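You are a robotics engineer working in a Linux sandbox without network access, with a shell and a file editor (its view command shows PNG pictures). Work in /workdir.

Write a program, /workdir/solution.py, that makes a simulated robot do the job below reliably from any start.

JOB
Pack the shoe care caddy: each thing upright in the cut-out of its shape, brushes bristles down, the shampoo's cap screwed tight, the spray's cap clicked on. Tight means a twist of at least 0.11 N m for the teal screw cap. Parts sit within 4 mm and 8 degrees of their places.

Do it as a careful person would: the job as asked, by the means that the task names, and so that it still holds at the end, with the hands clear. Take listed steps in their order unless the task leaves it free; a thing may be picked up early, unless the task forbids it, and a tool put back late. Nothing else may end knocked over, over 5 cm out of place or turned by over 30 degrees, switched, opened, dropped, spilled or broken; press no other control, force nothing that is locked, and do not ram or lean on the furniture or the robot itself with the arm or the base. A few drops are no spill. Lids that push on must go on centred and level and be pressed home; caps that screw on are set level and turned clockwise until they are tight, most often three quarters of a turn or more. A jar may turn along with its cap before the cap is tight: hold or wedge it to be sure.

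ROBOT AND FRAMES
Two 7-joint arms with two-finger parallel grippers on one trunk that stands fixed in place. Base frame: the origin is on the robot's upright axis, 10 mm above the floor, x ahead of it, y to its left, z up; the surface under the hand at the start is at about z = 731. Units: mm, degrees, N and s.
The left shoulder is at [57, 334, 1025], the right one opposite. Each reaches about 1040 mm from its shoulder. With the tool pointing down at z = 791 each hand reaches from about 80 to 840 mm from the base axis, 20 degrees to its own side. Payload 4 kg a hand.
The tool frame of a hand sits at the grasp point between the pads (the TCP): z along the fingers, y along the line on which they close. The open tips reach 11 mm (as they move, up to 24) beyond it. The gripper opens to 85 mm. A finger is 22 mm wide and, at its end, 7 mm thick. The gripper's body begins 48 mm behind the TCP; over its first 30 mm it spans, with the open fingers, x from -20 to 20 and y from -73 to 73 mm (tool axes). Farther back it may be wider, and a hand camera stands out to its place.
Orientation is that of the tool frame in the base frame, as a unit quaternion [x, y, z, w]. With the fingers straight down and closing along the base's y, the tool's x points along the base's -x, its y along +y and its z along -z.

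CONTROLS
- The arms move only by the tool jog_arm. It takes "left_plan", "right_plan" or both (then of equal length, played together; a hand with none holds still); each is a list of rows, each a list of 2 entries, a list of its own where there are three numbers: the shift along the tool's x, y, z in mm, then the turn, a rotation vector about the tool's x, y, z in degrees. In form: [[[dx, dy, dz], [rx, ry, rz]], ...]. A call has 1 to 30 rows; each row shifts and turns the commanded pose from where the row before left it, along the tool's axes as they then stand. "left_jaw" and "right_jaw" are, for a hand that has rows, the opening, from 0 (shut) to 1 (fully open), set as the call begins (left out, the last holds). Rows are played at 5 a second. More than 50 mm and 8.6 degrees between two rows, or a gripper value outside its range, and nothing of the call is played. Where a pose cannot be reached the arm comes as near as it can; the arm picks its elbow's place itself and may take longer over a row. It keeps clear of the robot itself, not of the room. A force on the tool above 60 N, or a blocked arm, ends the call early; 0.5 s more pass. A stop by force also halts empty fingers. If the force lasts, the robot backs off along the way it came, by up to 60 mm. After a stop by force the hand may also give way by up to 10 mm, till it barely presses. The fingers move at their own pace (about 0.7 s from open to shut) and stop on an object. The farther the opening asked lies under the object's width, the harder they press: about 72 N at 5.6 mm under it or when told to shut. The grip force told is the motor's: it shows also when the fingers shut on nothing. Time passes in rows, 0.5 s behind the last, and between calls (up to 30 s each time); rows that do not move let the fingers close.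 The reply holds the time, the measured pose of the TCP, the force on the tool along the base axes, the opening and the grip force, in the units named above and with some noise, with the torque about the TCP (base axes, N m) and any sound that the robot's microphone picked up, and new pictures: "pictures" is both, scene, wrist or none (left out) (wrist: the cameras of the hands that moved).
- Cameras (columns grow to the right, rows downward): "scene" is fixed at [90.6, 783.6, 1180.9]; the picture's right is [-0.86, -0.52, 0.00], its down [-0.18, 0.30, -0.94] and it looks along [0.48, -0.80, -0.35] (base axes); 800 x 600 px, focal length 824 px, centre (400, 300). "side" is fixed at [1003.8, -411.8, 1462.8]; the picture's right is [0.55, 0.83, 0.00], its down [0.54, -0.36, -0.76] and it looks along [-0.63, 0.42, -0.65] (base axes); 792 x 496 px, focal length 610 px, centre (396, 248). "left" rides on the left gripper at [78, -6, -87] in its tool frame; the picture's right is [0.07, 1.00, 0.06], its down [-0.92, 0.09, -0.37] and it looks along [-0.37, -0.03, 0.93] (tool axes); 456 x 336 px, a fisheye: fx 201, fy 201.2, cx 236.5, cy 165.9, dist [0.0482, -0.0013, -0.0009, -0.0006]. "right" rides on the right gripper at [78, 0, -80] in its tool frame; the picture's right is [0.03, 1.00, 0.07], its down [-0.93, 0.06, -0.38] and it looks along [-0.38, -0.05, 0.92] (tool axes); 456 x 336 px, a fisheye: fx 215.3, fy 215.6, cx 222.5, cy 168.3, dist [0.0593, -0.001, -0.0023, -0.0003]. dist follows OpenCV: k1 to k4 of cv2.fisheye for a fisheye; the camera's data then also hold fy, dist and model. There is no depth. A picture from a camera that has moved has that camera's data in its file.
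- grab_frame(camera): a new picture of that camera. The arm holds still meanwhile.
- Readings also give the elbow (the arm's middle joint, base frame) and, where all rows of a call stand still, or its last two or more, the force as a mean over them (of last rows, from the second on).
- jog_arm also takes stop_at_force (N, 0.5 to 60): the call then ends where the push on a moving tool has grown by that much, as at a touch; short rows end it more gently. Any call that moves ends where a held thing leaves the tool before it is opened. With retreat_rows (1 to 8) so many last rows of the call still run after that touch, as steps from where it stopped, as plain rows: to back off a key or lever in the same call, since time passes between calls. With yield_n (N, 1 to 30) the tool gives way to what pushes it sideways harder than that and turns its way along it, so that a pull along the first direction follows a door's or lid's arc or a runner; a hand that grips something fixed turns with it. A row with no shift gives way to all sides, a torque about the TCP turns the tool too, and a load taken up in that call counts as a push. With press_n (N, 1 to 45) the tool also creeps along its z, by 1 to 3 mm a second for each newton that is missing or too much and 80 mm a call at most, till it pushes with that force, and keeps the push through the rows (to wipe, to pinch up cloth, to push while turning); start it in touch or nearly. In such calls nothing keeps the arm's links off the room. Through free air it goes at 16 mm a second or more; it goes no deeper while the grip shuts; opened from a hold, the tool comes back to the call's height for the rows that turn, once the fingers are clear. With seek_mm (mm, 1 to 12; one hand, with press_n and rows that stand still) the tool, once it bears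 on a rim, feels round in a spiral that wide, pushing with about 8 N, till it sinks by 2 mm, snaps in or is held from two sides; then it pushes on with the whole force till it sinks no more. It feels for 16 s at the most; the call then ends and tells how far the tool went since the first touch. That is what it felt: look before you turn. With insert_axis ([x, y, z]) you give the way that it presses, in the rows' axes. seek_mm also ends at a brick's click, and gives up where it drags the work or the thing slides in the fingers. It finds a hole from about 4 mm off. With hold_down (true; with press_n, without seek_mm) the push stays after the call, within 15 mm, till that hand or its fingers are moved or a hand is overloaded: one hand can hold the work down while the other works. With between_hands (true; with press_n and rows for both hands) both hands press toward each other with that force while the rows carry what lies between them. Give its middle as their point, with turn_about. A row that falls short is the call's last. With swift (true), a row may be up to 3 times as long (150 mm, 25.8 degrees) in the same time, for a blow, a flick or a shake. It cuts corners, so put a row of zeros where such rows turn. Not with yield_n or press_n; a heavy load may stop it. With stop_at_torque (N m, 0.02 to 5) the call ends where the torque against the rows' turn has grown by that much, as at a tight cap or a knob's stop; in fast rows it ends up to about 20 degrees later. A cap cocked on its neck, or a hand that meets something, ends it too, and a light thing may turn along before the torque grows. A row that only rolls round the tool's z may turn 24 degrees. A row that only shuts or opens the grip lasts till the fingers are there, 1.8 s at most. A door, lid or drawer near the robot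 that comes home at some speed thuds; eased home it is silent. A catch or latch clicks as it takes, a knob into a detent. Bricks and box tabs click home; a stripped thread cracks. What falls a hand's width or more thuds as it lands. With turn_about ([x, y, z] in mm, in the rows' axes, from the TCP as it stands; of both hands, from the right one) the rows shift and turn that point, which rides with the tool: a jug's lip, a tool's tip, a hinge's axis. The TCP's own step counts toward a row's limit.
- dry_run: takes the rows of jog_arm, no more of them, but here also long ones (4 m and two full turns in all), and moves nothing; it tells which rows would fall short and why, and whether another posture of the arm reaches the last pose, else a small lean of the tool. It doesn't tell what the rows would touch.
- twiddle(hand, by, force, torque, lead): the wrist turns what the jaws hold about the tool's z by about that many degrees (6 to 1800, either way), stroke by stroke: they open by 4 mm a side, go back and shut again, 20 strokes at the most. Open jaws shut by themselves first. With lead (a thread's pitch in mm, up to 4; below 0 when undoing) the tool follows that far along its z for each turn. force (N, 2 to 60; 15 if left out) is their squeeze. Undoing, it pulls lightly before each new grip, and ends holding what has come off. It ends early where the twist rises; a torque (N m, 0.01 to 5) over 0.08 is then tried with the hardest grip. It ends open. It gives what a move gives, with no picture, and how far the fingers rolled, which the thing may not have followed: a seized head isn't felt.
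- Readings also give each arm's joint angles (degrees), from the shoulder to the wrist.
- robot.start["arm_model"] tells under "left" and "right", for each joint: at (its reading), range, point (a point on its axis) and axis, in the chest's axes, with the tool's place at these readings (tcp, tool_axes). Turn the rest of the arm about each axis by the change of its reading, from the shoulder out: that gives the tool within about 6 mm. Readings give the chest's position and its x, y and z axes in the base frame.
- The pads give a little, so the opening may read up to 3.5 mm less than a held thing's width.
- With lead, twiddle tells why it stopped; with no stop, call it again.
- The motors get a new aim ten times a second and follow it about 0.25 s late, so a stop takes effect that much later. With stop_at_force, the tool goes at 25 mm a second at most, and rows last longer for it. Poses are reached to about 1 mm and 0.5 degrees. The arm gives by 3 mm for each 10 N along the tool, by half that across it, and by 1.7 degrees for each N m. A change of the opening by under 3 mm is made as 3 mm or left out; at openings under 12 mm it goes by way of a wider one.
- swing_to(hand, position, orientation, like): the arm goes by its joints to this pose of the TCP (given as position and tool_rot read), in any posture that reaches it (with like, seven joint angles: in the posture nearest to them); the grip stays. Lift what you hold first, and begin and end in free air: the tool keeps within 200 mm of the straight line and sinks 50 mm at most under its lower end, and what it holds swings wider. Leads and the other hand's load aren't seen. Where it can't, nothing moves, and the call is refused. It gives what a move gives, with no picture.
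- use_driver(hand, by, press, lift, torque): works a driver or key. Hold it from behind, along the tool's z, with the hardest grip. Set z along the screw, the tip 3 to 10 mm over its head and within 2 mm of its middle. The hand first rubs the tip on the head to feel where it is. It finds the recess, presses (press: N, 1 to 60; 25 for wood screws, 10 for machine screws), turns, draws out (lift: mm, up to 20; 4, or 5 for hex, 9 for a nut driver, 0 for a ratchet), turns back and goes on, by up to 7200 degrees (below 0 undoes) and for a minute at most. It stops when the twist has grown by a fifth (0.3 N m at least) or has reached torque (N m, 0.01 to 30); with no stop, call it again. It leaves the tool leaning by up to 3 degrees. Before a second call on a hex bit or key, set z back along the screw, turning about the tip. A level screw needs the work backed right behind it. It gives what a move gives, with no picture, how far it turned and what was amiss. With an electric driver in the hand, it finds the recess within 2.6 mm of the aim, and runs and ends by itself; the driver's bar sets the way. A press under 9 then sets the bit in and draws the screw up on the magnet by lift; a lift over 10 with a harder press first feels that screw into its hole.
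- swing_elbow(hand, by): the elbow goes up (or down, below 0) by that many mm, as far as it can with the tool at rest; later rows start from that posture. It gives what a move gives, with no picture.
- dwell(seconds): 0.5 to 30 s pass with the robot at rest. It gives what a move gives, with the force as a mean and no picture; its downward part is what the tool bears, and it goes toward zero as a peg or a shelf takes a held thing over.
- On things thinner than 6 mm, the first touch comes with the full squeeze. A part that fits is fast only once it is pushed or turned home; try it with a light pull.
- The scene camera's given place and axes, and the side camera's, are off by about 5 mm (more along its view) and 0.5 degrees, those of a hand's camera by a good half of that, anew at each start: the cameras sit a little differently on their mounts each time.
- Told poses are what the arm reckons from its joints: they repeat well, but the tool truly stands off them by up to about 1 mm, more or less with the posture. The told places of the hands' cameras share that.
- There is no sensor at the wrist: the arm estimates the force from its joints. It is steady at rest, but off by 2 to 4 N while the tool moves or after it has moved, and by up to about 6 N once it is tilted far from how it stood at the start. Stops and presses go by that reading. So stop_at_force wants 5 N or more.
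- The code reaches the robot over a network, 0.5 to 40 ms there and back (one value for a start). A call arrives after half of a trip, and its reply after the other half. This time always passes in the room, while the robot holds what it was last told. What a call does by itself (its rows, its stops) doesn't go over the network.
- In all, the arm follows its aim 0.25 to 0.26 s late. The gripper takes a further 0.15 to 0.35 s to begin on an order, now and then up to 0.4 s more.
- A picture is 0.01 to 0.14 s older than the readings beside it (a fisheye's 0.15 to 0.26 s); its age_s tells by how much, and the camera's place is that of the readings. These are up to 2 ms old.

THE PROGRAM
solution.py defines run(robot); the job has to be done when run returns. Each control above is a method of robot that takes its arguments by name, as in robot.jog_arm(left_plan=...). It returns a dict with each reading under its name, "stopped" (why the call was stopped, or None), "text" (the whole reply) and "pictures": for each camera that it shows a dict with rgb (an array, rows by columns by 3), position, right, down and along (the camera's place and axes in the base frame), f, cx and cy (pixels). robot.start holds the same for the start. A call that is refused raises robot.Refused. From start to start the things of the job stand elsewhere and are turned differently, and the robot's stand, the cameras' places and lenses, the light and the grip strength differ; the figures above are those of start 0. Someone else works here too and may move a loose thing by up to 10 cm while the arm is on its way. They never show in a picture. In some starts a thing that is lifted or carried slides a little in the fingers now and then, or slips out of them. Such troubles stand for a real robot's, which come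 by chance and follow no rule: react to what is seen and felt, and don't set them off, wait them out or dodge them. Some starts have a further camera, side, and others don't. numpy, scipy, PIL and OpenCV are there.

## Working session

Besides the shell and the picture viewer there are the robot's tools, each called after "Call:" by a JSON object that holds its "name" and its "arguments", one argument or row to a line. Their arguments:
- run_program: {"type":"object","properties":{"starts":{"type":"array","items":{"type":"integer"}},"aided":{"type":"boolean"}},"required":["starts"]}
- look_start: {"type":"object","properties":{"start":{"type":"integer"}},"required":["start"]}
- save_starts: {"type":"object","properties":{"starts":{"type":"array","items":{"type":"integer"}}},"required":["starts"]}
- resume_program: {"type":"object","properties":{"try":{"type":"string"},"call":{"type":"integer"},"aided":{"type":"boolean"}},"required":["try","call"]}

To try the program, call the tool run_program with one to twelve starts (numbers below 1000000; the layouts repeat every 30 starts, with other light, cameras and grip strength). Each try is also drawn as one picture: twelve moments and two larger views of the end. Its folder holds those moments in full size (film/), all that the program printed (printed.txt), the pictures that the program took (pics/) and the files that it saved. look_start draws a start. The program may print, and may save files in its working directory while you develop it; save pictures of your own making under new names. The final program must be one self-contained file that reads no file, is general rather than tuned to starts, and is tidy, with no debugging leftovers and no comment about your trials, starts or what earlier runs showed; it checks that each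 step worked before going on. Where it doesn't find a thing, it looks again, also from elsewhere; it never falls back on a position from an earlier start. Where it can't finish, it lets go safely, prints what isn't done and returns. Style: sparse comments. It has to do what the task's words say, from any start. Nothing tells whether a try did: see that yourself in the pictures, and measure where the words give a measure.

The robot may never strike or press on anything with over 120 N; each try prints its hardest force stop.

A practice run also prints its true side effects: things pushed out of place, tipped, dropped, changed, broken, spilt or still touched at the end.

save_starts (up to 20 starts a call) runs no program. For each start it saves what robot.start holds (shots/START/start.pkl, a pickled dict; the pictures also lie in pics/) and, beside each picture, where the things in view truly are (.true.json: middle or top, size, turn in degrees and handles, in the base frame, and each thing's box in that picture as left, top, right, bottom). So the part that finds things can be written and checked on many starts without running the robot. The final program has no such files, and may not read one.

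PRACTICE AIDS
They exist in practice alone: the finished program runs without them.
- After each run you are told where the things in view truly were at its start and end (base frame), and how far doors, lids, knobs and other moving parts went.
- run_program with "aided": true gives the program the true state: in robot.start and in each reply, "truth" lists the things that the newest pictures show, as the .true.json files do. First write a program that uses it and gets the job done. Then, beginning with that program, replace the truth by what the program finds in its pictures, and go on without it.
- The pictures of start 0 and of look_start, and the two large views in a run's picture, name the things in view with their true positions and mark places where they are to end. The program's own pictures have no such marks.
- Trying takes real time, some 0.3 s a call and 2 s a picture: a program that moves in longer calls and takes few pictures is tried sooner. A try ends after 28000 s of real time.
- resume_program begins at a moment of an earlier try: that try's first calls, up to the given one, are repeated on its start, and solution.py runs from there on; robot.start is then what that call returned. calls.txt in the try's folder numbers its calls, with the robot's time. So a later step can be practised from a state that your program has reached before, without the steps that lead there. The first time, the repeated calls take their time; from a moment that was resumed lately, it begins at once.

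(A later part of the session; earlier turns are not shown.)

Call:
{"name": "run_program", "arguments": {
  "starts": [7,9,13,14,15,18,20,21,22,23,24,26],
  "aided": true
}}

```text
start 7: the program ran to its end; ended at 840 s after 434 calls; force stops 0; side effects: none; picture: runs/020_start7/film.png
truly, at the start (base frame, mm): shoe care caddy middle [648.0, 25.0, 703.0], turned 97.0 degrees; shoe shampoo bottle middle [452.0, 212.0, 736.0], turned -138.0 degrees; rain guard spray can middle [509.0, -290.0, 743.0], turned -76.0 degrees; whitener stick middle [500.0, 158.0, 726.0], turned 173.0 degrees; red lace packet middle [506.0, -111.0, 716.0], turned 161.0 degrees; long sole brush middle [619.0, -286.0, 707.0], turned -7.0 degrees; oval soft brush middle [552.0, 367.0, 707.0], turned 97.0 degrees; yellow suede eraser middle [440.0, 22.0, 706.0], turned -78.0 degrees; leather wax tin middle [484.0, 70.0, 704.0], turned -78.0 degrees; teal screw cap middle [422.0, 276.0, 698.0], turned -151.0 degrees; white spray cap middle [661.0, -223.0, 704.0], turned -22.0 degrees; green brush pot middle [652.0, 513.0, 719.0], turned 133.0 degrees; care kit work board middle [579.0, 69.0, 684.0], turned -86.0 degrees; dish soap bottle middle [794.0, 543.0, 792.0], turned -162.0 degrees; red brush pot middle [660.0, 614.0, 719.0], turned 94.0 degrees; yellow soap tub middle [854.0, 406.0, 722.0], turned 139.0 degrees
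truly, at the end (base frame, mm): shoe care caddy middle [647.0, 25.0, 703.0], turned 96.0 degrees; shoe shampoo bottle middle [609.0, -65.0, 748.0], turned -87.0 degrees; rain guard spray can middle [601.0, 3.0, 755.0], turned -85.0 degrees; whitener stick middle [595.0, 59.0, 737.0], turned 159.0 degrees; red lace packet middle [588.0, 112.0, 727.0], turned 96.0 degrees; long sole brush middle [703.0, -25.0, 718.0], turned -84.0 degrees; oval soft brush middle [655.0, -47.0, 718.0], turned 96.0 degrees; yellow suede eraser middle [650.0, 38.0, 717.0], turned 96.0 degrees; leather wax tin middle [672.0, 114.0, 715.0], turned -71.0 degrees; teal screw cap middle [609.0, -65.0, 792.0], turned -148.0 degrees; white spray cap middle [601.0, 3.0, 800.0], turned -16.0 degrees; green brush pot middle [652.0, 513.0, 719.0], turned 133.0 degrees; red brush pot middle [660.0, 614.0, 719.0], turned 94.0 degrees; dish soap bottle middle [794.0, 543.0, 792.0], turned -162.0 degrees
truly, parts that move: white left trainer tongue turns from 0 (shut) to 150 (open) degrees: 45.9 at the start, 45.9 to 45.9 on the way, 45.9 at the end; dish soap flip lid turns from 0 (shut) to 150 (open) degrees: 88 at the start, 88 to 88 on the way, 88 at the end
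calls 434 t 840 real 990 cpu 30 | 117 SETBACK the sole brush is no longer where it was | packet gap 11 | packet gap 13 | twist 0.01 | twist 0.08 | twist 0.66 | heard: snap | The caddy is packed and both caps are on.

start 9: the program ran to its end; ended at 890 s after 451 calls; force stops 0; side effects: none; picture: runs/020_start9/film.png
truly, at the start (base frame, mm): shoe care caddy middle [648.0, -210.0, 794.0], turned 82.0 degrees; shoe shampoo bottle middle [625.0, 47.0, 832.0], turned 165.0 degrees; rain guard spray can middle [534.0, -544.0, 840.0], turned 107.0 degrees; whitener stick middle [542.0, 110.0, 820.0], turned 1.0 degrees; red lace packet middle [492.0, -365.0, 808.0], turned -8.0 degrees; long sole brush middle [421.0, -565.0, 798.0], turned -167.0 degrees; oval soft brush middle [429.0, 28.0, 798.0], turned -133.0 degrees; yellow suede eraser middle [530.0, 36.0, 797.0], turned 65.0 degrees; leather wax tin middle [561.0, 240.0, 795.0], turned -53.0 degrees; teal screw cap middle [456.0, 181.0, 788.0], turned -15.0 degrees; white spray cap middle [724.0, -530.0, 795.0], turned -51.0 degrees; care kit work board middle [573.0, -156.0, 772.0], turned -91.0 degrees; green brush pot middle [709.0, 333.0, 813.0], turned 45.0 degrees; dish soap flip lid middle [837.0, 297.0, 1070.0], turned to 88.0 degrees (shut 0.0, open 150.0)
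truly, at the end (base frame, mm): shoe care caddy middle [646.0, -210.0, 794.0], turned 81.0 degrees; shoe shampoo bottle middle [575.0, -298.0, 845.0], turned 78.0 degrees; rain guard spray can middle [589.0, -220.0, 853.0], turned 159.0 degrees; whitener stick middle [598.0, -156.0, 833.0], turned 21.0 degrees; red lace packet middle [607.0, -96.0, 821.0], turned -9.0 degrees; long sole brush middle [693.0, -282.0, 811.0], turned -99.0 degrees; oval soft brush middle [633.0, -291.0, 811.0], turned -99.0 degrees; yellow suede eraser middle [652.0, -196.0, 810.0], turned 81.0 degrees; leather wax tin middle [700.0, -119.0, 808.0], turned -47.0 degrees; teal screw cap middle [575.0, -298.0, 895.0], turned -11.0 degrees; white spray cap middle [589.0, -220.0, 905.0], turned -30.0 degrees; red brush pot middle [690.0, 459.0, 813.0], turned 69.0 degrees; green brush pot middle [709.0, 333.0, 813.0], turned 45.0 degrees
truly, parts that move: dish soap flip lid turns from 0 (shut) to 150 (open) degrees: 88 at the start, 88 to 88 on the way, 88 at the end; white left trainer tongue turns from 0 (shut) to 150 (open) degrees: 45.9 at the start, 45.9 to 45.9 on the way, 45.9 at the end
calls 451 t 890 real 1062 cpu 42 |  brush gap 12*3 |  brush gap 11 |  brush gap 12 |  brush gap 11 |  brush gap 10 |  brush gap 11 | twist 0.01*2 | twist 0.38 | press home | heard: snap | The caddy is packed and both caps are on.

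start 13: the program ran to its end; ended at 813 s after 414 calls; force stops 0; side effects: none; picture: runs/020_start13/film.png
truly, at the start (base frame, mm): shoe care caddy middle [575.0, -17.0, 708.0], turned -86.0 degrees; shoe shampoo bottle middle [457.0, 190.0, 742.0], turned -136.0 degrees; rain guard spray can middle [448.0, -380.0, 749.0], turned -46.0 degrees; whitener stick middle [571.0, 301.0, 732.0], turned 92.0 degrees; red lace packet middle [449.0, -326.0, 722.0], turned -96.0 degrees; long sole brush middle [634.0, -264.0, 712.0], turned 62.0 degrees; oval soft brush middle [416.0, 278.0, 712.0], turned -165.0 degrees; yellow suede eraser middle [437.0, -131.0, 711.0], turned 34.0 degrees; leather wax tin middle [393.0, 103.0, 710.0], turned 142.0 degrees; teal screw cap middle [550.0, 187.0, 704.0], turned 149.0 degrees; white spray cap middle [373.0, -159.0, 709.0], turned 172.0 degrees; dish soap flip lid middle [794.0, 407.0, 930.0], turned to 88.0 degrees (shut 0.0, open 150.0); red brush pot middle [596.0, 513.0, 726.0], turned 92.0 degrees; green brush pot middle [706.0, 431.0, 726.0], turned 87.0 degrees; care kit work board middle [528.0, -28.0, 690.0], turned -90.0 degrees; dish soap bottle middle [814.0, 414.0, 797.0], turned -162.0 degrees
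truly, at the end (base frame, mm): shoe care caddy middle [574.0, -17.0, 708.0], turned -86.0 degrees; shoe shampoo bottle middle [617.0, 73.0, 754.0], turned -89.0 degrees; rain guard spray can middle [622.0, 3.0, 761.0], turned -28.0 degrees; whitener stick middle [626.0, -52.0, 743.0], turned 94.0 degrees; red lace packet middle [630.0, -108.0, 733.0], turned -86.0 degrees; long sole brush middle [519.0, 35.0, 723.0], turned 94.0 degrees; oval soft brush middle [568.0, 57.0, 723.0], turned -86.0 degrees; yellow suede eraser middle [571.0, -31.0, 723.0], turned -86.0 degrees; leather wax tin middle [544.0, -106.0, 721.0], turned 86.0 degrees; teal screw cap middle [617.0, 73.0, 798.0], turned 151.0 degrees; white spray cap middle [622.0, 3.0, 807.0], turned 175.0 degrees; red brush pot middle [596.0, 513.0, 726.0], turned 92.0 degrees; green brush pot middle [706.0, 431.0, 726.0], turned 87.0 degrees; dish soap bottle middle [814.0, 414.0, 797.0], turned -162.0 degrees
truly, parts that move: dish soap flip lid turns from 0 (shut) to 150 (open) degrees: 88 at the start, 88 to 88 on the way, 88 at the end; white left trainer tongue turns from 0 (shut) to 150 (open) degrees: 46 at the start, 46 to 46 on the way, 46 at the end
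calls 414 t 813 real 977 cpu 25 | twist 0.02*2 | twist 0.41 | heard: snap | The caddy is packed and both caps are on.

start 14: the program ran to its end; ended at 974 s after 501 calls; force stops 0; side effects: none; picture: runs/020_start14/film.png
truly, at the start (base frame, mm): shoe care caddy middle [568.0, -74.0, 770.0], turned -76.0 degrees; shoe shampoo bottle middle [639.0, 169.0, 807.0], turned 32.0 degrees; rain guard spray can middle [617.0, -459.0, 814.0], turned 103.0 degrees; whitener stick middle [518.0, 141.0, 795.0], turned 26.0 degrees; red lace packet middle [435.0, -135.0, 784.0], turned 117.0 degrees; long sole brush middle [356.0, -180.0, 774.0], turned -88.0 degrees; oval soft brush middle [572.0, 244.0, 774.0], turned -90.0 degrees; yellow suede eraser middle [374.0, -57.0, 773.0], turned 109.0 degrees; leather wax tin middle [395.0, -313.0, 771.0], turned 32.0 degrees; teal screw cap middle [322.0, 42.0, 764.0], turned 44.0 degrees; white spray cap middle [681.0, -305.0, 771.0], turned -17.0 degrees; care kit work board middle [510.0, -96.0, 749.0], turned -84.0 degrees; white left trainer tongue middle [881.0, -112.0, 890.0], turned to 45.9 degrees (shut 0.0, open 150.0); green brush pot middle [605.0, 410.0, 783.0], turned 96.0 degrees
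truly, at the end (base frame, mm): shoe care caddy middle [568.0, -75.0, 770.0], turned -76.0 degrees; shoe shampoo bottle middle [597.0, 30.0, 819.0], turned 101.0 degrees; rain guard spray can middle [617.0, -44.0, 827.0], turned -88.0 degrees; whitener stick middle [631.0, -103.0, 808.0], turned 47.0 degrees; red lace packet middle [645.0, -161.0, 796.0], turned 104.0 degrees; long sole brush middle [499.0, -29.0, 786.0], turned -76.0 degrees; oval soft brush middle [549.0, 3.0, 786.0], turned -75.0 degrees; yellow suede eraser middle [568.0, -90.0, 785.0], turned -76.0 degrees; leather wax tin middle [553.0, -176.0, 783.0], turned 31.0 degrees; teal screw cap middle [597.0, 30.0, 868.0], turned 40.0 degrees; white spray cap middle [617.0, -44.0, 877.0], turned -18.0 degrees; red brush pot middle [529.0, 487.0, 783.0], turned 118.0 degrees; green brush pot middle [605.0, 410.0, 783.0], turned 96.0 degrees; dish soap bottle middle [723.0, 412.0, 867.0], turned -117.0 degrees
truly, parts that move: white left trainer tongue turns from 0 (shut) to 150 (open) degrees: 45.9 at the start, 45.9 to 45.9 on the way, 45.9 at the end; dish soap flip lid turns from 0 (shut) to 150 (open) degrees: 88 at the start, 88 to 88 on the way, 88 at the end
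calls 501 t 974 real 1158 cpu 39 | slid hampoo 4 | twist 0.04 | twist 0.00 | twist 0.03 | twist -0.01 | twist 0.51 | stopped in row 4 (right hand): the held thing left the tool; | 363 SETBACK the spray can slipped out of the fingers | stopped in row 4 (right hand): the held thing left the tool; | 379 SETBACK the spray can slipped out of the fingers | slid ay can 6 | press home | heard: snap | The caddy is packed and both caps are on.

start 15: the program ran to its end; ended at 832 s after 413 calls; force stops 0; side effects: none; picture: runs/020_start15/film.png
truly, at the start (base frame, mm): shoe care caddy middle [639.0, -36.0, 782.0], turned -73.0 degrees; shoe shampoo bottle middle [561.0, 168.0, 820.0], turned 158.0 degrees; rain guard spray can middle [571.0, -433.0, 827.0], turned 59.0 degrees; whitener stick middle [655.0, 341.0, 808.0], turned -50.0 degrees; red lace packet middle [722.0, -393.0, 796.0], turned -147.0 degrees; long sole brush middle [478.0, -281.0, 786.0], turned 75.0 degrees; oval soft brush middle [690.0, 206.0, 786.0], turned 61.0 degrees; yellow suede eraser middle [765.0, -272.0, 785.0], turned 43.0 degrees; leather wax tin middle [454.0, -34.0, 783.0], turned -139.0 degrees; teal screw cap middle [609.0, 300.0, 777.0], turned -60.0 degrees; white spray cap middle [635.0, -418.0, 783.0], turned 99.0 degrees; care kit work board middle [580.0, -28.0, 761.0], turned -85.0 degrees; red brush pot middle [618.0, 572.0, 796.0], turned 123.0 degrees; dish soap flip lid middle [829.0, 484.0, 1029.0], turned to 88.0 degrees (shut 0.0, open 150.0); green brush pot middle [739.0, 507.0, 796.0], turned 124.0 degrees
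truly, at the end (base frame, mm): shoe care caddy middle [639.0, -37.0, 782.0], turned -73.0 degrees; shoe shampoo bottle middle [662.0, 72.0, 832.0], turned 104.0 degrees; rain guard spray can middle [686.0, -2.0, 840.0], turned 61.0 degrees; whitener stick middle [703.0, -62.0, 821.0], turned -73.0 degrees; red lace packet middle [722.0, -121.0, 809.0], turned -73.0 degrees; long sole brush middle [566.0, 6.0, 799.0], turned 108.0 degrees; oval soft brush middle [614.0, 42.0, 799.0], turned 107.0 degrees; yellow suede eraser middle [638.0, -52.0, 798.0], turned -73.0 degrees; leather wax tin middle [629.0, -141.0, 796.0], turned -137.0 degrees; teal screw cap middle [662.0, 72.0, 882.0], turned -61.0 degrees; white spray cap middle [686.0, -2.0, 891.0], turned -153.0 degrees; red brush pot middle [618.0, 572.0, 796.0], turned 123.0 degrees; dish soap flip lid middle [829.0, 484.0, 1029.0], turned to 88.0 degrees (shut 0.0, open 150.0); green brush pot middle [739.0, 507.0, 796.0], turned 124.0 degrees
truly, parts that move: dish soap flip lid turns from 0 (shut) to 150 (open) degrees: 88 at the start, 88 to 88 on the way, 88 at the end; white left trainer tongue turns from 0 (shut) to 150 (open) degrees: 45.9 at the start, 45.9 to 45.9 on the way, 45.9 at the end
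calls 413 t 832 real 975 cpu 30 | twist 0.25 | slid ay cap 1 | press home | heard: snap | The caddy is packed and both caps are on.

start 18: the program ran to its end; ended at 888 s after 435 calls; force stops 0; side effects: none; picture: runs/020_start18/film.png
truly, at the start (base frame, mm): shoe care caddy middle [551.0, -3.0, 791.0], turned 104.0 degrees; shoe shampoo bottle middle [364.0, 19.0, 829.0], turned -149.0 degrees; rain guard spray can middle [470.0, -305.0, 837.0], turned 27.0 degrees; whitener stick middle [443.0, 318.0, 817.0], turned -112.0 degrees; red lace packet middle [364.0, -248.0, 806.0], turned -172.0 degrees; long sole brush middle [361.0, -177.0, 795.0], turned 143.0 degrees; oval soft brush middle [315.0, 128.0, 795.0], turned 153.0 degrees; yellow suede eraser middle [614.0, -233.0, 794.0], turned -31.0 degrees; leather wax tin middle [416.0, 254.0, 792.0], turned 139.0 degrees; teal screw cap middle [579.0, 263.0, 786.0], turned 89.0 degrees; white spray cap middle [602.0, -282.0, 792.0], turned -126.0 degrees; dish soap flip lid middle [642.0, 496.0, 1067.0], turned to 88.0 degrees (shut 0.0, open 150.0); care kit work board middle [459.0, 4.0, 770.0], turned -84.0 degrees; dish soap bottle middle [665.0, 506.0, 904.0], turned -157.0 degrees; green brush pot middle [538.0, 504.0, 809.0], turned 148.0 degrees; yellow soap tub middle [801.0, 419.0, 810.0], turned 113.0 degrees
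truly, at the end (base frame, mm): shoe care caddy middle [551.0, -3.0, 791.0], turned 104.0 degrees; shoe shampoo bottle middle [522.0, -110.0, 842.0], turned -78.0 degrees; rain guard spray can middle [504.0, -35.0, 850.0], turned 25.0 degrees; whitener stick middle [488.0, 27.0, 830.0], turned -136.0 degrees; red lace packet middle [472.0, 85.0, 819.0], turned -166.0 degrees; long sole brush middle [622.0, -51.0, 808.0], turned 104.0 degrees; oval soft brush middle [572.0, -83.0, 808.0], turned 104.0 degrees; yellow suede eraser middle [551.0, 13.0, 807.0], turned 105.0 degrees; leather wax tin middle [566.0, 101.0, 805.0], turned 138.0 degrees; teal screw cap middle [522.0, -110.0, 891.0], turned 83.0 degrees; white spray cap middle [504.0, -35.0, 901.0], turned -126.0 degrees; green brush pot middle [538.0, 504.0, 809.0], turned 148.0 degrees; dish soap bottle middle [665.0, 506.0, 904.0], turned -157.0 degrees; red brush pot middle [529.0, 623.0, 809.0], turned 96.0 degrees; clear water sprayer middle [759.0, 628.0, 884.0], turned -145.0 degrees
truly, parts that move: dish soap flip lid turns from 0 (shut) to 150 (open) degrees: 88 at the start, 88 to 88 on the way, 88 at the end; white left trainer tongue turns from 0 (shut) to 150 (open) degrees: 45.8 at the start, 45.8 to 45.8 on the way, 45.8 at the end; water sprayer trigger turns from 0 (shut) to 24 (open) degrees: -0 at the start, -0 to -0 on the way, -0 at the end
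calls 435 t 888 real 1095 cpu 51 | slid  stick 2 | twist 0.01*2 | twist 0.00 | twist 0.01 | twist 0.31 | press home | heard: snap | The caddy is packed and both caps are on.

start 20: the program ran to its end; ended at 806 s after 410 calls; force stops 0; side effects: none; picture: runs/020_start20/film.png
truly, at the start (base frame, mm): shoe care caddy middle [607.0, -27.0, 810.0], turned -100.0 degrees; shoe shampoo bottle middle [617.0, 185.0, 849.0], turned 22.0 degrees; rain guard spray can middle [487.0, -351.0, 857.0], turned 67.0 degrees; whitener stick middle [605.0, 328.0, 837.0], turned 20.0 degrees; red lace packet middle [531.0, -296.0, 826.0], turned 136.0 degrees; long sole brush middle [740.0, -374.0, 815.0], turned -158.0 degrees; oval soft brush middle [724.0, 354.0, 815.0], turned 161.0 degrees; yellow suede eraser middle [420.0, -445.0, 814.0], turned -118.0 degrees; leather wax tin middle [448.0, 51.0, 812.0], turned 101.0 degrees; teal screw cap middle [538.0, 207.0, 805.0], turned -93.0 degrees; white spray cap middle [506.0, -452.0, 811.0], turned -60.0 degrees; care kit work board middle [566.0, -49.0, 789.0], turned -87.0 degrees
truly, at the end (base frame, mm): shoe care caddy middle [607.0, -27.0, 810.0], turned -99.0 degrees; shoe shampoo bottle middle [679.0, 61.0, 862.0], turned 78.0 degrees; rain guard spray can middle [666.0, -17.0, 870.0], turned 72.0 degrees; whitener stick middle [655.0, -81.0, 850.0], turned 21.0 degrees; red lace packet middle [645.0, -143.0, 838.0], turned 171.0 degrees; long sole brush middle [561.0, 46.0, 828.0], turned -99.0 degrees; oval soft brush middle [621.0, 56.0, 828.0], turned 81.0 degrees; yellow suede eraser middle [600.0, -42.0, 827.0], turned -99.0 degrees; leather wax tin middle [550.0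, -118.0, 825.0], turned 92.0 degrees; teal screw cap middle [679.0, 61.0, 913.0], turned -105.0 degrees; white spray cap middle [666.0, -17.0, 923.0], turned -146.0 degrees; red brush pot middle [651.0, 580.0, 832.0], turned 75.0 degrees; green brush pot middle [665.0, 463.0, 832.0], turned 104.0 degrees; dish soap flip lid middle [803.0, 471.0, 1073.0], turned to 88.0 degrees (shut 0.0, open 150.0); dish soap bottle middle [827.0, 478.0, 916.0], turned -163.0 degrees
truly, parts that move: dish soap flip lid turns from 0 (shut) to 150 (open) degrees: 88 at the start, 88 to 88 on the way, 88 at the end; white left trainer tongue turns from 0 (shut) to 150 (open) degrees: 45.8 at the start, 45.8 to 45.8 on the way, 45.8 at the end
calls 410 t 806 real 962 cpu 33 | twist 0.64 | press home | heard: snap | The caddy is packed and both caps are on.

start 21: the program ran to its end; ended at 870 s after 429 calls; force stops 0; side effects: none; picture: runs/020_start21/film.png
truly, at the start (base frame, mm): shoe care caddy middle [697.0, -68.0, 767.0], turned 95.0 degrees; shoe shampoo bottle middle [442.0, -129.0, 804.0], turned 155.0 degrees; rain guard spray can middle [736.0, -332.0, 812.0], turned 6.0 degrees; whitener stick middle [726.0, 124.0, 793.0], turned -101.0 degrees; red lace packet middle [427.0, -290.0, 782.0], turned 132.0 degrees; long sole brush middle [683.0, -437.0, 771.0], turned -154.0 degrees; oval soft brush middle [549.0, 250.0, 771.0], turned -8.0 degrees; yellow suede eraser middle [507.0, -266.0, 770.0], turned 40.0 degrees; leather wax tin middle [407.0, -15.0, 768.0], turned -119.0 degrees; teal screw cap middle [695.0, 288.0, 762.0], turned -177.0 degrees; white spray cap middle [528.0, -525.0, 768.0], turned -177.0 degrees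; care kit work board middle [590.0, -116.0, 746.0], turned -85.0 degrees
truly, at the end (base frame, mm): shoe care caddy middle [698.0, -68.0, 767.0], turned 95.0 degrees; shoe shampoo bottle middle [652.0, -168.0, 817.0], turned 92.0 degrees; rain guard spray can middle [645.0, -91.0, 825.0], turned -5.0 degrees; whitener stick middle [641.0, -29.0, 805.0], turned -84.0 degrees; red lace packet middle [635.0, 31.0, 794.0], turned -175.0 degrees; long sole brush middle [759.0, -126.0, 784.0], turned -85.0 degrees; oval soft brush middle [704.0, -149.0, 784.0], turned -85.0 degrees; yellow suede eraser middle [701.0, -53.0, 783.0], turned 95.0 degrees; leather wax tin middle [729.0, 30.0, 781.0], turned -24.0 degrees; teal screw cap middle [652.0, -168.0, 866.0], turned 109.0 degrees; white spray cap middle [645.0, -91.0, 875.0], turned -173.0 degrees; red brush pot middle [667.0, 493.0, 784.0], turned 95.0 degrees; green brush pot middle [742.0, 409.0, 784.0], turned 59.0 degrees; dish soap flip lid middle [840.0, 396.0, 1038.0], turned to 88.0 degrees (shut 0.0, open 150.0)
truly, parts that move: dish soap flip lid turns from 0 (shut) to 150 (open) degrees: 88 at the start, 88 to 88 on the way, 88 at the end; white left trainer tongue turns from 0 (shut) to 150 (open) degrees: 45.9 at the start, 45.9 to 45.9 on the way, 45.9 at the end
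calls 429 t 870 real 1009 cpu 34 | twist 0.12 | twist 0.31 | heard: snap | The caddy is packed and both caps are on.

start 22: the program ran to its end; ended at 835 s after 428 calls; force stops 0; side effects: none; picture: runs/020_start22/film.png
truly, at the start (base frame, mm): shoe care caddy middle [652.0, -199.0, 688.0], turned -82.0 degrees; shoe shampoo bottle middle [649.0, 88.0, 721.0], turned -27.0 degrees; rain guard spray can middle [707.0, -402.0, 728.0], turned -113.0 degrees; whitener stick middle [655.0, -8.0, 711.0], turned 108.0 degrees; red lace packet middle [580.0, -554.0, 701.0], turned 62.0 degrees; long sole brush middle [603.0, -431.0, 691.0], turned -24.0 degrees; oval soft brush middle [746.0, 103.0, 691.0], turned -73.0 degrees; yellow suede eraser middle [462.0, -160.0, 690.0], turned -93.0 degrees; leather wax tin middle [465.0, -103.0, 689.0], turned 151.0 degrees; teal screw cap middle [779.0, -9.0, 683.0], turned -179.0 degrees; white spray cap middle [454.0, -326.0, 689.0], turned -97.0 degrees; dish soap flip lid middle [894.0, 192.0, 913.0], turned to 88.0 degrees (shut 0.0, open 150.0); green brush pot middle [793.0, 217.0, 705.0], turned 84.0 degrees; care kit work board middle [611.0, -206.0, 669.0], turned -96.0 degrees; red brush pot middle [786.0, 311.0, 705.0], turned 84.0 degrees
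truly, at the end (base frame, mm): shoe care caddy middle [652.0, -199.0, 688.0], turned -83.0 degrees; shoe shampoo bottle middle [689.0, -108.0, 732.0], turned -85.0 degrees; rain guard spray can middle [698.0, -176.0, 739.0], turned -103.0 degrees; whitener stick middle [704.0, -231.0, 722.0], turned 97.0 degrees; red lace packet middle [712.0, -284.0, 712.0], turned 97.0 degrees; long sole brush middle [596.0, -150.0, 702.0], turned -82.0 degrees; oval soft brush middle [643.0, -127.0, 702.0], turned -82.0 degrees; yellow suede eraser middle [650.0, -212.0, 702.0], turned -82.0 degrees; leather wax tin middle [628.0, -287.0, 700.0], turned 143.0 degrees; teal screw cap middle [689.0, -108.0, 776.0], turned -174.0 degrees; white spray cap middle [698.0, -176.0, 784.0], turned -89.0 degrees
truly, parts that move: dish soap flip lid turns from 0 (shut) to 150 (open) degrees: 88 at the start, 88 to 88 on the way, 88 at the end; white left trainer tongue turns from 0 (shut) to 150 (open) degrees: 45.9 at the start, 45.9 to 45.9 on the way, 45.9 at the end
calls 428 t 835 real 983 cpu 24 | twist 0.00 | twist 0.11 | twist 0.22 | press home | heard: snap | The caddy is packed and both caps are on.

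start 23: the program ran to its end; ended at 954 s after 489 calls; force stops 0; side effects: none; picture: runs/020_start23/film.png
truly, at the start (base frame, mm): shoe care caddy middle [676.0, -27.0, 725.0], turned -88.0 degrees; shoe shampoo bottle middle [683.0, 287.0, 760.0], turned 53.0 degrees; rain guard spray can middle [582.0, -265.0, 767.0], turned -35.0 degrees; whitener stick middle [782.0, 160.0, 749.0], turned -178.0 degrees; red lace packet middle [612.0, -444.0, 716.0], turned 149.0 degrees; long sole brush middle [528.0, -205.0, 729.0], turned -119.0 degrees; oval soft brush middle [557.0, 176.0, 729.0], turned 51.0 degrees; yellow suede eraser middle [549.0, -358.0, 728.0], turned -140.0 degrees; leather wax tin middle [633.0, 169.0, 726.0], turned -129.0 degrees; teal screw cap middle [689.0, 354.0, 720.0], turned 177.0 degrees; white spray cap middle [474.0, -147.0, 726.0], turned -123.0 degrees; care kit work board middle [633.0, -15.0, 705.0], turned -94.0 degrees
truly, at the end (base frame, mm): shoe care caddy middle [676.0, -27.0, 725.0], turned -88.0 degrees; shoe shampoo bottle middle [724.0, 64.0, 772.0], turned -91.0 degrees; rain guard spray can middle [726.0, -8.0, 779.0], turned 42.0 degrees; whitener stick middle [727.0, -66.0, 761.0], turned 152.0 degrees; red lace packet middle [729.0, -123.0, 750.0], turned -178.0 degrees; long sole brush middle [622.0, 30.0, 740.0], turned 92.0 degrees; oval soft brush middle [674.0, 49.0, 740.0], turned 91.0 degrees; yellow suede eraser middle [672.0, -42.0, 739.0], turned -88.0 degrees; leather wax tin middle [642.0, -117.0, 738.0], turned -127.0 degrees; teal screw cap middle [724.0, 64.0, 817.0], turned 130.0 degrees; white spray cap middle [726.0, -8.0, 826.0], turned -167.0 degrees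; red brush pot middle [792.0, 539.0, 740.0], turned 86.0 degrees
truly, parts that move: white left trainer tongue turns from 0 (shut) to 150 (open) degrees: 45.9 at the start, 45.9 to 45.9 on the way, 45.9 at the end; dish soap flip lid turns from 0 (shut) to 150 (open) degrees: 88 at the start, 88 to 88 on the way, 88 at the end
calls 489 t 954 real 1104 cpu 36 | eraser gap 13 | eraser gap 14 | eraser gap 13 | twist 0.00 | twist 0.09 | twist 0.76 | press home | heard: snap | The caddy is packed and both caps are on.

start 24: the program ran to its end; ended at 863 s after 437 calls; force stops 0; side effects: none; picture: runs/020_start24/film.png
truly, at the start (base frame, mm): shoe care caddy middle [546.0, -5.0, 728.0], turned -83.0 degrees; shoe shampoo bottle middle [536.0, 320.0, 763.0], turned -112.0 degrees; rain guard spray can middle [406.0, -368.0, 770.0], turned -75.0 degrees; whitener stick middle [603.0, 352.0, 752.0], turned 102.0 degrees; red lace packet middle [464.0, -341.0, 741.0], turned -169.0 degrees; long sole brush middle [524.0, -236.0, 732.0], turned 14.0 degrees; oval soft brush middle [472.0, 182.0, 732.0], turned -103.0 degrees; yellow suede eraser middle [421.0, -127.0, 731.0], turned 117.0 degrees; leather wax tin middle [347.0, 116.0, 729.0], turned 12.0 degrees; teal screw cap middle [418.0, 285.0, 723.0], turned 137.0 degrees; white spray cap middle [551.0, -350.0, 729.0], turned -39.0 degrees; care kit work board middle [504.0, -7.0, 708.0], turned -83.0 degrees; dish soap flip lid middle [735.0, 512.0, 950.0], turned to 88.0 degrees (shut 0.0, open 150.0); green brush pot middle [605.0, 475.0, 741.0], turned 120.0 degrees; red brush pot middle [559.0, 565.0, 741.0], turned 97.0 degrees
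truly, at the end (base frame, mm): shoe care caddy middle [546.0, -5.0, 728.0], turned -83.0 degrees; shoe shampoo bottle middle [586.0, 90.0, 774.0], turned -86.0 degrees; rain guard spray can middle [595.0, 18.0, 782.0], turned -113.0 degrees; whitener stick middle [602.0, -39.0, 764.0], turned 97.0 degrees; red lace packet middle [608.0, -96.0, 753.0], turned -83.0 degrees; long sole brush middle [488.0, 47.0, 743.0], turned -83.0 degrees; oval soft brush middle [537.0, 71.0, 743.0], turned -84.0 degrees; yellow suede eraser middle [544.0, -18.0, 742.0], turned -84.0 degrees; leather wax tin middle [520.0, -98.0, 741.0], turned -41.0 degrees; teal screw cap middle [586.0, 90.0, 820.0], turned 141.0 degrees; white spray cap middle [595.0, 18.0, 829.0], turned -32.0 degrees; red brush pot middle [559.0, 565.0, 741.0], turned 97.0 degrees; dish soap flip lid middle [735.0, 512.0, 950.0], turned to 88.0 degrees (shut 0.0, open 150.0); green brush pot middle [605.0, 475.0, 741.0], turned 120.0 degrees; dish soap bottle middle [740.0, 533.0, 816.0], turned -102.0 degrees
truly, parts that move: dish soap flip lid turns from 0 (shut) to 150 (open) degrees: 88 at the start, 88 to 88 on the way, 88 at the end; white left trainer tongue turns from 0 (shut) to 150 (open) degrees: 45.9 at the start, 45.9 to 45.9 on the way, 45.9 at the end
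calls 437 t 863 real 1004 cpu 24 | ax tin gap 11 | ax tin gap 12 | twist 0.01*2 | twist 0.30 | press home | heard: snap | The caddy is packed and both caps are on.

start 26: the program ran to its end; ended at 1528 s after 763 calls; force stops 0; side effects: none; picture: runs/020_start26/film.png
truly, at the start (base frame, mm): shoe care caddy middle [606.0, -1.0, 783.0], turned -80.0 degrees; shoe shampoo bottle middle [474.0, -16.0, 820.0], turned -85.0 degrees; rain guard spray can middle [605.0, -323.0, 828.0], turned 26.0 degrees; whitener stick middle [709.0, 174.0, 809.0], turned 17.0 degrees; red lace packet middle [582.0, -415.0, 797.0], turned 29.0 degrees; long sole brush middle [474.0, -383.0, 787.0], turned -57.0 degrees; oval soft brush middle [722.0, 363.0, 787.0], turned 57.0 degrees; yellow suede eraser middle [357.0, 105.0, 778.0], turned 164.0 degrees; leather wax tin middle [489.0, 332.0, 784.0], turned 114.0 degrees; teal screw cap middle [417.0, 214.0, 777.0], turned 145.0 degrees; white spray cap middle [397.0, -254.0, 784.0], turned -66.0 degrees; care kit work board middle [555.0, -10.0, 762.0], turned -91.0 degrees; green brush pot middle [695.0, 481.0, 799.0], turned 66.0 degrees; dish soap flip lid middle [808.0, 503.0, 1037.0], turned to 88.0 degrees (shut 0.0, open 150.0); red brush pot middle [634.0, 589.0, 799.0], turned 92.0 degrees
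truly, at the end (base frame, mm): shoe care caddy middle [585.0, 10.0, 783.0], turned -92.0 degrees; shoe shampoo bottle middle [643.0, 105.0, 833.0], turned -95.0 degrees; rain guard spray can middle [641.0, 27.0, 841.0], turned 23.0 degrees; whitener stick middle [638.0, -36.0, 822.0], turned -36.0 degrees; red lace packet middle [637.0, -96.0, 810.0], turned -1.0 degrees; long sole brush middle [529.0, 75.0, 799.0], turned -92.0 degrees; oval soft brush middle [588.0, 93.0, 799.0], turned 88.0 degrees; yellow suede eraser middle [580.0, -4.0, 798.0], turned -92.0 degrees; leather wax tin middle [543.0, -86.0, 796.0], turned 98.0 degrees; teal screw cap middle [643.0, 105.0, 883.0], turned 125.0 degrees; white spray cap middle [641.0, 27.0, 892.0], turned -61.0 degrees; red brush pot middle [634.0, 589.0, 799.0], turned 92.0 degrees; dish soap flip lid middle [808.0, 503.0, 1037.0], turned to 88.0 degrees (shut 0.0, open 150.0); green brush pot middle [695.0, 481.0, 799.0], turned 66.0 degrees; dish soap bottle middle [830.0, 496.0, 886.0], turned 162.0 degrees
truly, parts that move: dish soap flip lid turns from 0 (shut) to 150 (open) degrees: 88 at the start, 88 to 88 on the way, 88 at the end; white left trainer tongue turns from 0 (shut) to 150 (open) degrees: 45.9 at the start, 45.9 to 45.9 on the way, 45.9 at the end
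calls 763 t 1528 real 1624 cpu 70 | stopped in row 20 (right hand): the held thing left the tool | 69 SETBACK the eraser slipped out of the fingers | slid eraser 2 | twist 0.01*2 | twist 0.00 | twist 0.11 | twist 0.43 | recover caddy True | press home | heard: snap | make_room eraser | slid eraser 9 | eraser gap 13 | The caddy is packed and both caps are on.
```

```bash
cd /workdir && cat dev/l.sh; grep -n "refit\|===\|SETBACK\|holds_twist\|recover\|reach_for\|make_room\|pass_over\|draw_free" runs/020_start26/log.txt | cut -c1-190 | awk 'NR<=200' | sed 's/^[0-9]*://' | grep -v "refit 0.9\|refit 1.0" | head -90
```

```text
# usage: l.sh RUN from to [all]  -> log lines between call numbers
awk -v a=$2 -v b=$3 '$1>=a && $1<=b' runs/$1/log.txt | sed -e 's/; the commanded pose[^|]*//' -e 's/stopped in row \([0-9]*\) ([a-z]* hand): /STOP\1 /' -e 's/the force on the tool changed by as much as was asked/FORCE/' -e 's/the torque grew by the amount asked/TORQUE/' -e 's/| q .*//' -e 's/  */ /g' -e "s/'//g" | if [ -z "$4" ]; then grep -v '^ *[0-9]* [0-9.]* \. '; else grep -v ' look '; fi
  50  127.8 > advance === eraser
  58  148.8 > reach_for right cost 3.7 w 24.5 grasp [ 0.  0. 43.] lean 17/0 end [604. -16. 781.]
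  69  168.5 ! SETBACK the eraser slipped out of the fingers
  71  170.3 > advance === eraser
  89  219.3 > reach_for left cost 25.1 w 35.8 grasp [-17. -17.  18.] lean 45/24 end [463. 179. 786.]
 108  250.7 > advance === eraser
 125  293.2 > reach_for left cost 20.8 w 35.8 grasp [15. -4. 18.] lean 6/6 end [473. 169. 786.]
 143  324.1 > advance === eraser
 159  362.6 > reach_for left cost 21.2 w 35.8 grasp [-15.  -4.  18.] lean 6/6 end [463. 179. 786.]
 175  386.9 > advance === eraser
 191  426.3 > reach_for left cost 20.8 w 35.8 grasp [15. -4. 18.] lean 6/6 end [473. 169. 786.]
 209  457.7 > advance === eraser
 225  496.2 > reach_for left cost 21.2 w 35.8 grasp [-15.  -4.  18.] lean 6/6 end [463. 179. 786.]
 241  520.2 > advance === eraser
 257  559.6 > reach_for left cost 14.2 w 24.5 grasp [-20.   0.  47.] lean 49/45 end [479. 185. 768.]
 273  587.0 > advance === oval brush
 281  607.8 > reach_for left cost 0.7 w 32.9 grasp [ 0.  0. 44.] lean 0/0 end [592.  80. 780.]
 297  627.4 > advance === oval brush
 304  644.4 > advance === sole brush
 312  665.0 > reach_for right cost 1.7 w 32.7 grasp [ 0.  0. 46.] lean 0/0 end [539.  52. 781.]
 329  690.5 > advance === sole brush
 336  707.8 > advance === wax tin
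 344  729.1 > reach_for left cost 0.8 w 56.1 grasp [ 0.  0. 40.] lean 0/0 end [ 582. -103.  781.]
 360  748.7 > advance === wax tin
 369  773.0 > advance === whitener stick
 377  794.7 > reach_for left cost 2.1 w 24.5 grasp [ 0. -4. 59.] lean 15/15 end [667. -35. 780.]
 393  815.1 > advance === whitener stick
 400  833.4 > advance === lace packet
 407  848.1 > reach_for right cost 0.2 w 34.9 grasp [ 0.  0. 60.] lean 0/0 end [678. -95. 781.]
 424  873.0 > advance === lace packet
 431  888.5 > advance === shampoo
 438  907.9 > reach_for left cost 0.2 w 31.3 grasp [ 0.  0. 81.] lean 0/0 end [643. 104. 781.]
 455  933.8 > advance === shampoo
 462  950.1 > advance === screw cap
 469  967.2 > reach_for left cost 0.1 w 26.5 grasp [ 0.  0. 29.] lean 0/0 end [643. 105. 874.]
 485  984.7 > advance === screw cap
 491  994.3 > reach_for left cost 2.4 w 26.5 grasp [ 0.  0. 29.] lean 0/0 end [643. 105. 880.]
 508 1040.4 < holds_twist (None, np.False_)
 523 1098.3 < holds_twist (None, np.False_)
 528 1106.1 < holds_twist (None, np.False_)
 533 1112.4 < holds_twist (None, np.False_)
 538 1118.6 < holds_twist (None, np.True_)
 538 1118.6 > advance === screw cap
 545 1128.9 < refit 0.41 n 3 [605.3   -0.08 795.42] yaw 98.47
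 547 1132.1 < refit 0.14 n 1 [604.61  -0.6  794.58] yaw 99.50
 547 1132.1 < recover_caddy (None, np.True_)
 547 1132.1 > advance === spray can
 555 1149.4 > reach_for right cost 0.3 w 41.9 grasp [ 0.  0. 94.] lean 0/0 end [641.  28. 781.]
 571 1169.7 > advance === spray can
 577 1183.1 > advance === spray cap
 583 1197.9 > reach_for left cost 0.8 w 41.3 grasp [ 0.  0. 34.] lean 0/0 end [640.  27. 877.]
 601 1226.3 > advance === spray cap
 614 1246.9 > advance === spray cap
 630 1275.8 > advance === eraser
 638 1295.7 > pass_over eraser
 638 1295.7 < pass_over (False, False)
 638 1295.7 > make_room eraser
 644 1310.0 > reach_for right cost 1.4 w 24.5 grasp [ 0.  0. 60.] lean 0/0 end [ 632. -233.  768.]
 669 1356.8 > reach_for left cost 4.3 w 24.5 grasp [-14.   0.  51.] lean 30/30 end [480. 249. 768.]
 685 1381.1 < make_room (None, True)
 685 1381.1 > advance === eraser
 693 1399.2 > reach_for left cost 4.5 w 24.5 grasp [ 6.  0. 50.] lean 15/15 end [580.  -3. 781.]
 704 1413.5 < refit 0.86 n 1 [584.74  10.68 794.81] yaw 88.10
 713 1426.3 > advance === eraser
 720 1442.8 > advance === whitener stick
 728 1465.4 > reach_for right cost 0.3 w 24.5 grasp [ 0.  0. 60.] lean 0/0 end [639. -35. 781.]
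 744 1484.9 > advance === whitener stick
```

View /workdir/runs/020_start26/film.png

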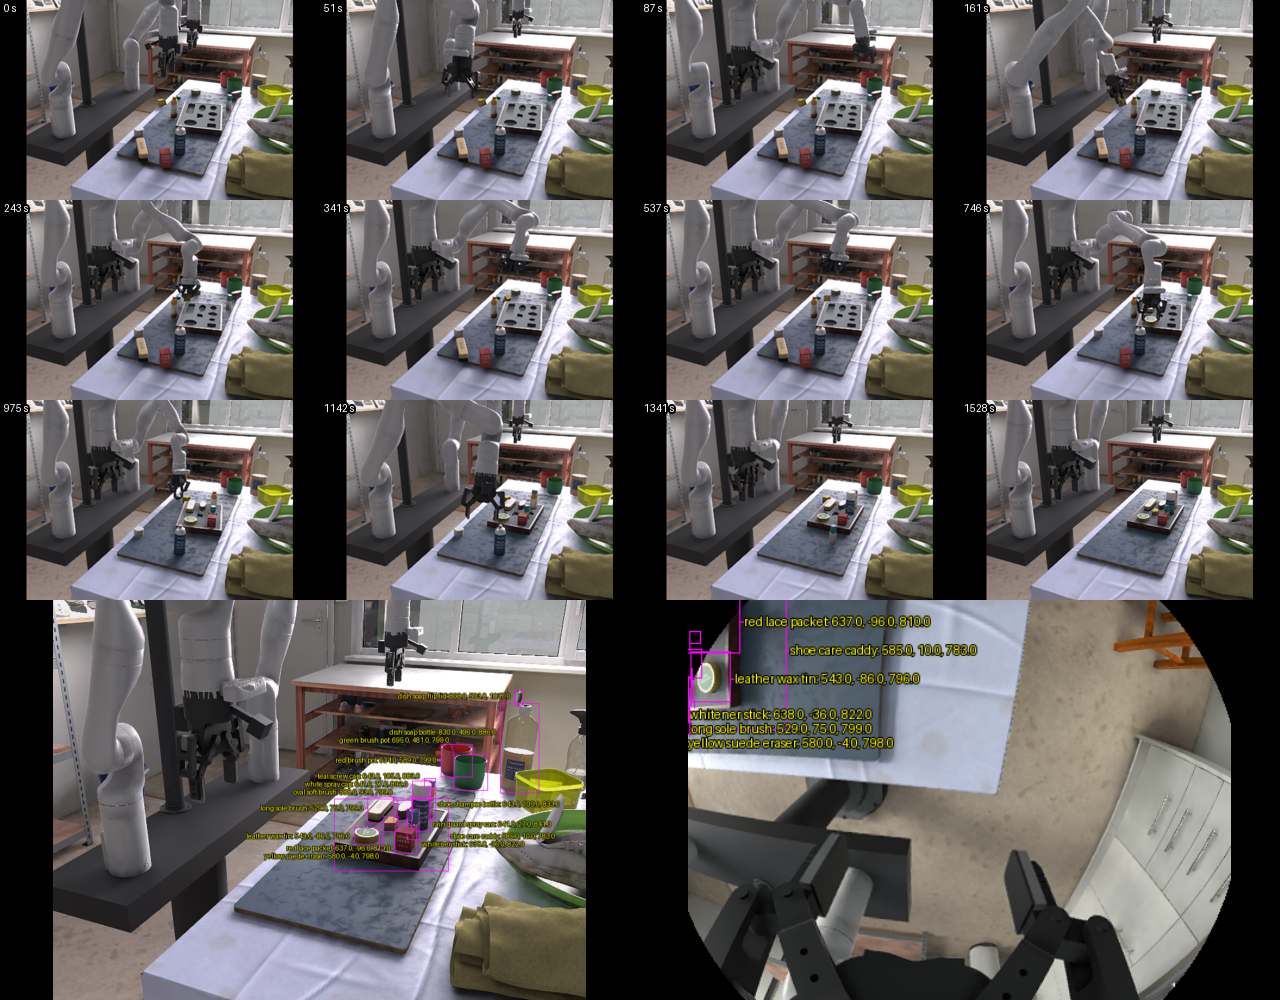

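```bash
cd /workdir && sh dev/l.sh 020_start26 497 539 all | cut -c1-200
```

```text
 497 1001.7 < track screw cap at [643.1 104.9 888.5] tilt 0 sc 0.73 | err [ 0.1 0.9 -0.5] tilt 0 yaw 0.0
 498 1002.6 . jog_a l 1 {stop_at_force: 7} [643. 104.8 908.5] yaw -120.1 [0. 0.] F [0.3 0.2 1. ] T [-0.01 -0.07 -0.06] w 40.9 0.0 
 499 1004.4 . jog_a l 2 {left_jaw: 0.23} [643. 104.8 908.4] yaw -119.7 [0. 0.] F [1.1 1.3 1.5] T [-0.19 -0.05 -0.03] w 26.9 58.0 
 500 1011.7 . jog_a l 30 {stop_at_torque: 0.3} [643.5 105.2 907.9] yaw 150.1 [ 0. -0.] F [0.9 0.4 1.7] T [ 0.07 -0.44 0. ] w 26.9 58.2 
 501 1018.3 . jog_a l 30 {stop_at_torque: 0.3} [643.2 104.8 907. ] yaw 59.8 [ 0. -0.] F [0.5 1.2 1.2] T [-0.37 -0.35 0.08] w 26.9 58.3 
 502 1019.6 . jog_a l 2 {left_jaw: 0.48} [643.2 104.6 908.4] yaw 60.3 [ 0. -0.] F [-0.9 0.3 1.2] T [ 0.11 -0.26 0.01] w 40.9 0.0 
 503 1024.9 . jog_a l 24 {} [643.1 104.6 908.1] yaw -119.9 [0. 0.] F [-2.1 1.1 0.6] T [-0.21 -0.37 0.07] w 40.9 0.1 
 504 1026.7 . jog_a l 2 {left_jaw: 0.23} [643. 104.6 908.2] yaw -119.9 [0. 0.] F [-1.9 0.8 0.6] T [-0.14 -0.34 0.07] w 26.9 58.4 
 505 1033.6 . jog_a l 30 {stop_at_torque: 0.3} [643.4 105. 907.4] yaw 150.0 [0. 0.] F [-1.1 -0.4 4.5] T [ 0.17 -0.16 -0.17] w 26.9 58.7 
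 506 1038.0 ! jog_a l 30 {stop_at_torque: 0.3} [643.2 105.3 907.1] yaw 114.5 [ 0. -0.] F [-0.8 0.5 0.4] T [-0.01 -0.38 -0.04] w 26.9 57.7 STOP13 TORQUE
 507 1039.1 . jog_a l 3 {} [643.3 105.3 907.1] yaw 113.5 [ 0. -0.] F [-0.1 0.5 0.4] T [-0.08 -0.07 0.15] w 26.9 57.7 
 508 1040.4 . jog_a l 2 {left_jaw: 0.48} [643.3 105.3 907.1] yaw 113.5 [-0. -0.] F [-0.1 0.5 0.5] T [-0.07 -0.05 0.14] w 40.9 0.0 
 508 1040.4 < holds_twist (None, np.False_)
 509 1044.3 . jog_a l 17 {} [643.1 104.7 905.6] yaw -119.9 [0. 0.] F [0.2 1.1 1.8] T [-0.16 -0.26 -0.04] w 40.9 0.0 
 510 1046.4 . jog_a l 2 {left_jaw: 0.23} [643.1 105.1 905.7] yaw -119.9 [-0. -0.] F [-0.1 0.8 1.2] T [ 0.06 -0.18 0.02] w 27.2 58.5 
 511 1053.7 . jog_a l 30 {stop_at_torque: 0.3} [643.1 104.8 904.9] yaw 149.7 [ 0. -0.] F [-2.4 -0.5 1. ] T [ 0.02 -0.48 0.1 ] w 27.2 58.4 
 512 1060.6 . jog_a l 30 {stop_at_torque: 0.3} [643.2 105.4 904.4] yaw 60.1 [-0. -0.] F [-2.1 1.2 0.9] T [-0.24 -0.49 0.06] w 27.2 58.2 
 513 1061.9 . jog_a l 2 {left_jaw: 0.48} [643.3 105.4 904.9] yaw 60.1 [-0. -0.] F [-2.5 1.6 1.8] T [-0.13 -0.62 0.01] w 40.9 0.0 
 514 1067.2 . jog_a l 24 {} [642.8 104.7 905.3] yaw -120.1 [0. 0.] F [ 0.3 -0.1 0.6] T [-0.03 -0.1 0.02] w 40.9 0.1 
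 515 1069.2 . jog_a l 2 {left_jaw: 0.23} [643.1 105. 905.3] yaw -120.1 [0. 0.] F [ 0.2 0. -0.2] T [ 0.2 -0.38 0.24] w 27.2 58.7 
 516 1075.8 . jog_a l 30 {stop_at_torque: 0.3} [643.6 104.5 904.5] yaw 149.9 [ 0. -0.] F [-0.4 1.2 3.6] T [-0.28 -0.39 0.12] w 27.2 58.5 
 517 1082.3 . jog_a l 30 {stop_at_torque: 0.3} [642.9 104.4 903.9] yaw 60.0 [ 0. -0.] F [0.3 1.1 1.7] T [-0.12 -0.07 0.12] w 27.2 58.2 
 518 1083.6 . jog_a l 2 {left_jaw: 0.48} [642.9 104.4 903.9] yaw 60.0 [ 0. -0.] F [0.6 1.2 1.6] T [-0.12 -0.07 0.11] w 40.9 0.0 
 519 1088.9 . jog_a l 24 {} [642.9 104.9 903.4] yaw -120.2 [-0. 0.] F [ 1.9 -0.4 1. ] T [0.11 0.05 0.09] w 40.9 0.1 
 520 1090.9 . jog_a l 2 {left_jaw: 0.23} [643.1 105.2 903.2] yaw -120.3 [-0. 0.] F [ 2.1 -0.6 1.1] T [0.11 0.06 0.11] w 27.2 59.0 
 521 1095.9 ! jog_a l 30 {stop_at_torque: 0.3} [643.6 105.1 902.6] yaw -176.4 [0. 0.] F [-2. -0.6 1.8] T [ 0.11 -0.49 -0.01] w 27.2 59.2 STOP21 TORQUE
 522 1097.0 . jog_a l 3 {} [643.6 104.9 902.5] yaw -177.8 [0. 0.] F [-1.3 -0.1 1.6] T [ 0.15 -0.47 0.18] w 27.2 57.9 
 523 1098.3 . jog_a l 2 {left_jaw: 0.48} [643.6 104.9 902.5] yaw -177.8 [0. 0.] F [-1.6 -0.1 1.4] T [ 0.13 -0.47 0.17] w 40.9 0.0 
 523 1098.3 < holds_twist (None, np.False_)
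 524 1100.7 . jog_a l 9 {} [642.3 104.7 902.5] yaw -119.9 [-0. -0.] F [-0.2 0.1 1.9] T [-0.11 -0.16 -0.18] w 40.9 0.1 
 525 1102.7 . jog_a l 2 {left_jaw: 0.23} [643. 105. 902.5] yaw -120.3 [ 0. -0.] F [-0.7 0.4 1.8] T [-0.15 -0.31 0.01] w 26.9 58.2 
 526 1103.6 ! jog_a l 30 {stop_at_torque: 0.3} [643.3 104.9 902.5] yaw -122.0 [-0. 0.] F [-1.5 1.6 2.3] T [-0.26 -0.4 0.11] w 26.9 58.4 STOP3 TORQUE
 527 1104.7 . jog_a l 3 {} [643.3 105.1 902.5] yaw -123.5 [-0. 0.] F [-1.5 0.7 1.4] T [-0.09 -0.3 -0.03] w 26.9 58.0 
 528 1106.1 . jog_a l 2 {left_jaw: 0.48} [643.3 105.1 902.5] yaw -123.5 [-0. 0.] F [-1.4 0.5 1.4] T [-0.12 -0.3 -0.03] w 40.9 0.1 
 528 1106.1 < holds_twist (None, np.False_)
 529 1107.0 . jog_a l 2 {} [643.2 105.4 903.7] yaw -119.7 [ 0. -0.] F [-1.3 0.5 1.4] T [-0.15 -0.45 0.04] w 40.9 0.1 
 530 1109.0 . jog_a l 2 {left_jaw: 0.23} [643.3 105.4 903.2] yaw -119.7 [ 0. -0.] F [-1.6 -0.3 1.1] T [ 0.04 -0.41 -0.07] w 27.2 58.2 
 531 1109.9 ! jog_a l 30 {stop_at_torque: 0.3} [643.8 105.6 902.6] yaw -121.4 [ 0. -0.] F [0.7 1.4 1.5] T [-0.18 0. -0.07] w 27.2 58.3 STOP3 TORQUE
 532 1111.0 . jog_a l 3 {} [643.4 105.6 902.6] yaw -123.9 [ 0. -0.] F [-0.1 1.6 1.5] T [-0.16 -0.19 0.11] w 27.2 58.0 
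 533 1112.4 . jog_a l 2 {left_jaw: 0.48} [643.5 105.6 902.7] yaw -123.9 [ 0. -0.] F [0.8 1.7 1.4] T [-0.14 -0.22 0. ] w 40.9 0.0 
 533 1112.4 < holds_twist (None, np.False_)
 534 1113.3 . jog_a l 2 {} [642.5 104.7 903.2] yaw -120.3 [ 0. -0.] F [-0.7 -0.1 2.4] T [ 0.01 -0.22 0.27] w 40.9 0.1 
 535 1115.3 . jog_a l 2 {left_jaw: 0.23} [643. 104.8 903.4] yaw -120.3 [ 0. -0.] F [-0.3 -0.5 2.5] T [ 0.2 -0.33 0.16] w 27.2 58.3 
 536 1116.2 ! jog_a l 30 {stop_at_torque: 0.3} [643.1 104.9 903.2] yaw -121.1 [ 0. -0.] F [0.4 0.4 0.9] T [-0.1 -0.08 0.06] w 27.2 58.0 STOP2 TORQUE
 537 1117.3 . jog_a l 3 {} [643. 105.1 903.2] yaw -123.5 [ 0. -0.] F [-2.3 2.8 0.3] T [-0.33 -0.51 0.44] w 27.2 58.9 
 538 1118.6 . jog_a l 2 {left_jaw: 0.48} [643. 104.8 903.2] yaw -124.5 [ 0. -0.] F [-2.8 1.5 1.2] T [-0.25 -0.62 0.01] w 40.9 0.0 
 538 1118.6 < holds_twist (None, np.True_)
 538 1118.6 > advance === screw cap
 539 1119.5 . jog_a l 2 {} [643. 104.8 957.9] yaw -124.5 [ 0. -0.] F [ 0.1 0.3 -0.1] T [-0.15 -0.19 0.03] w 40.9 0.1 
```

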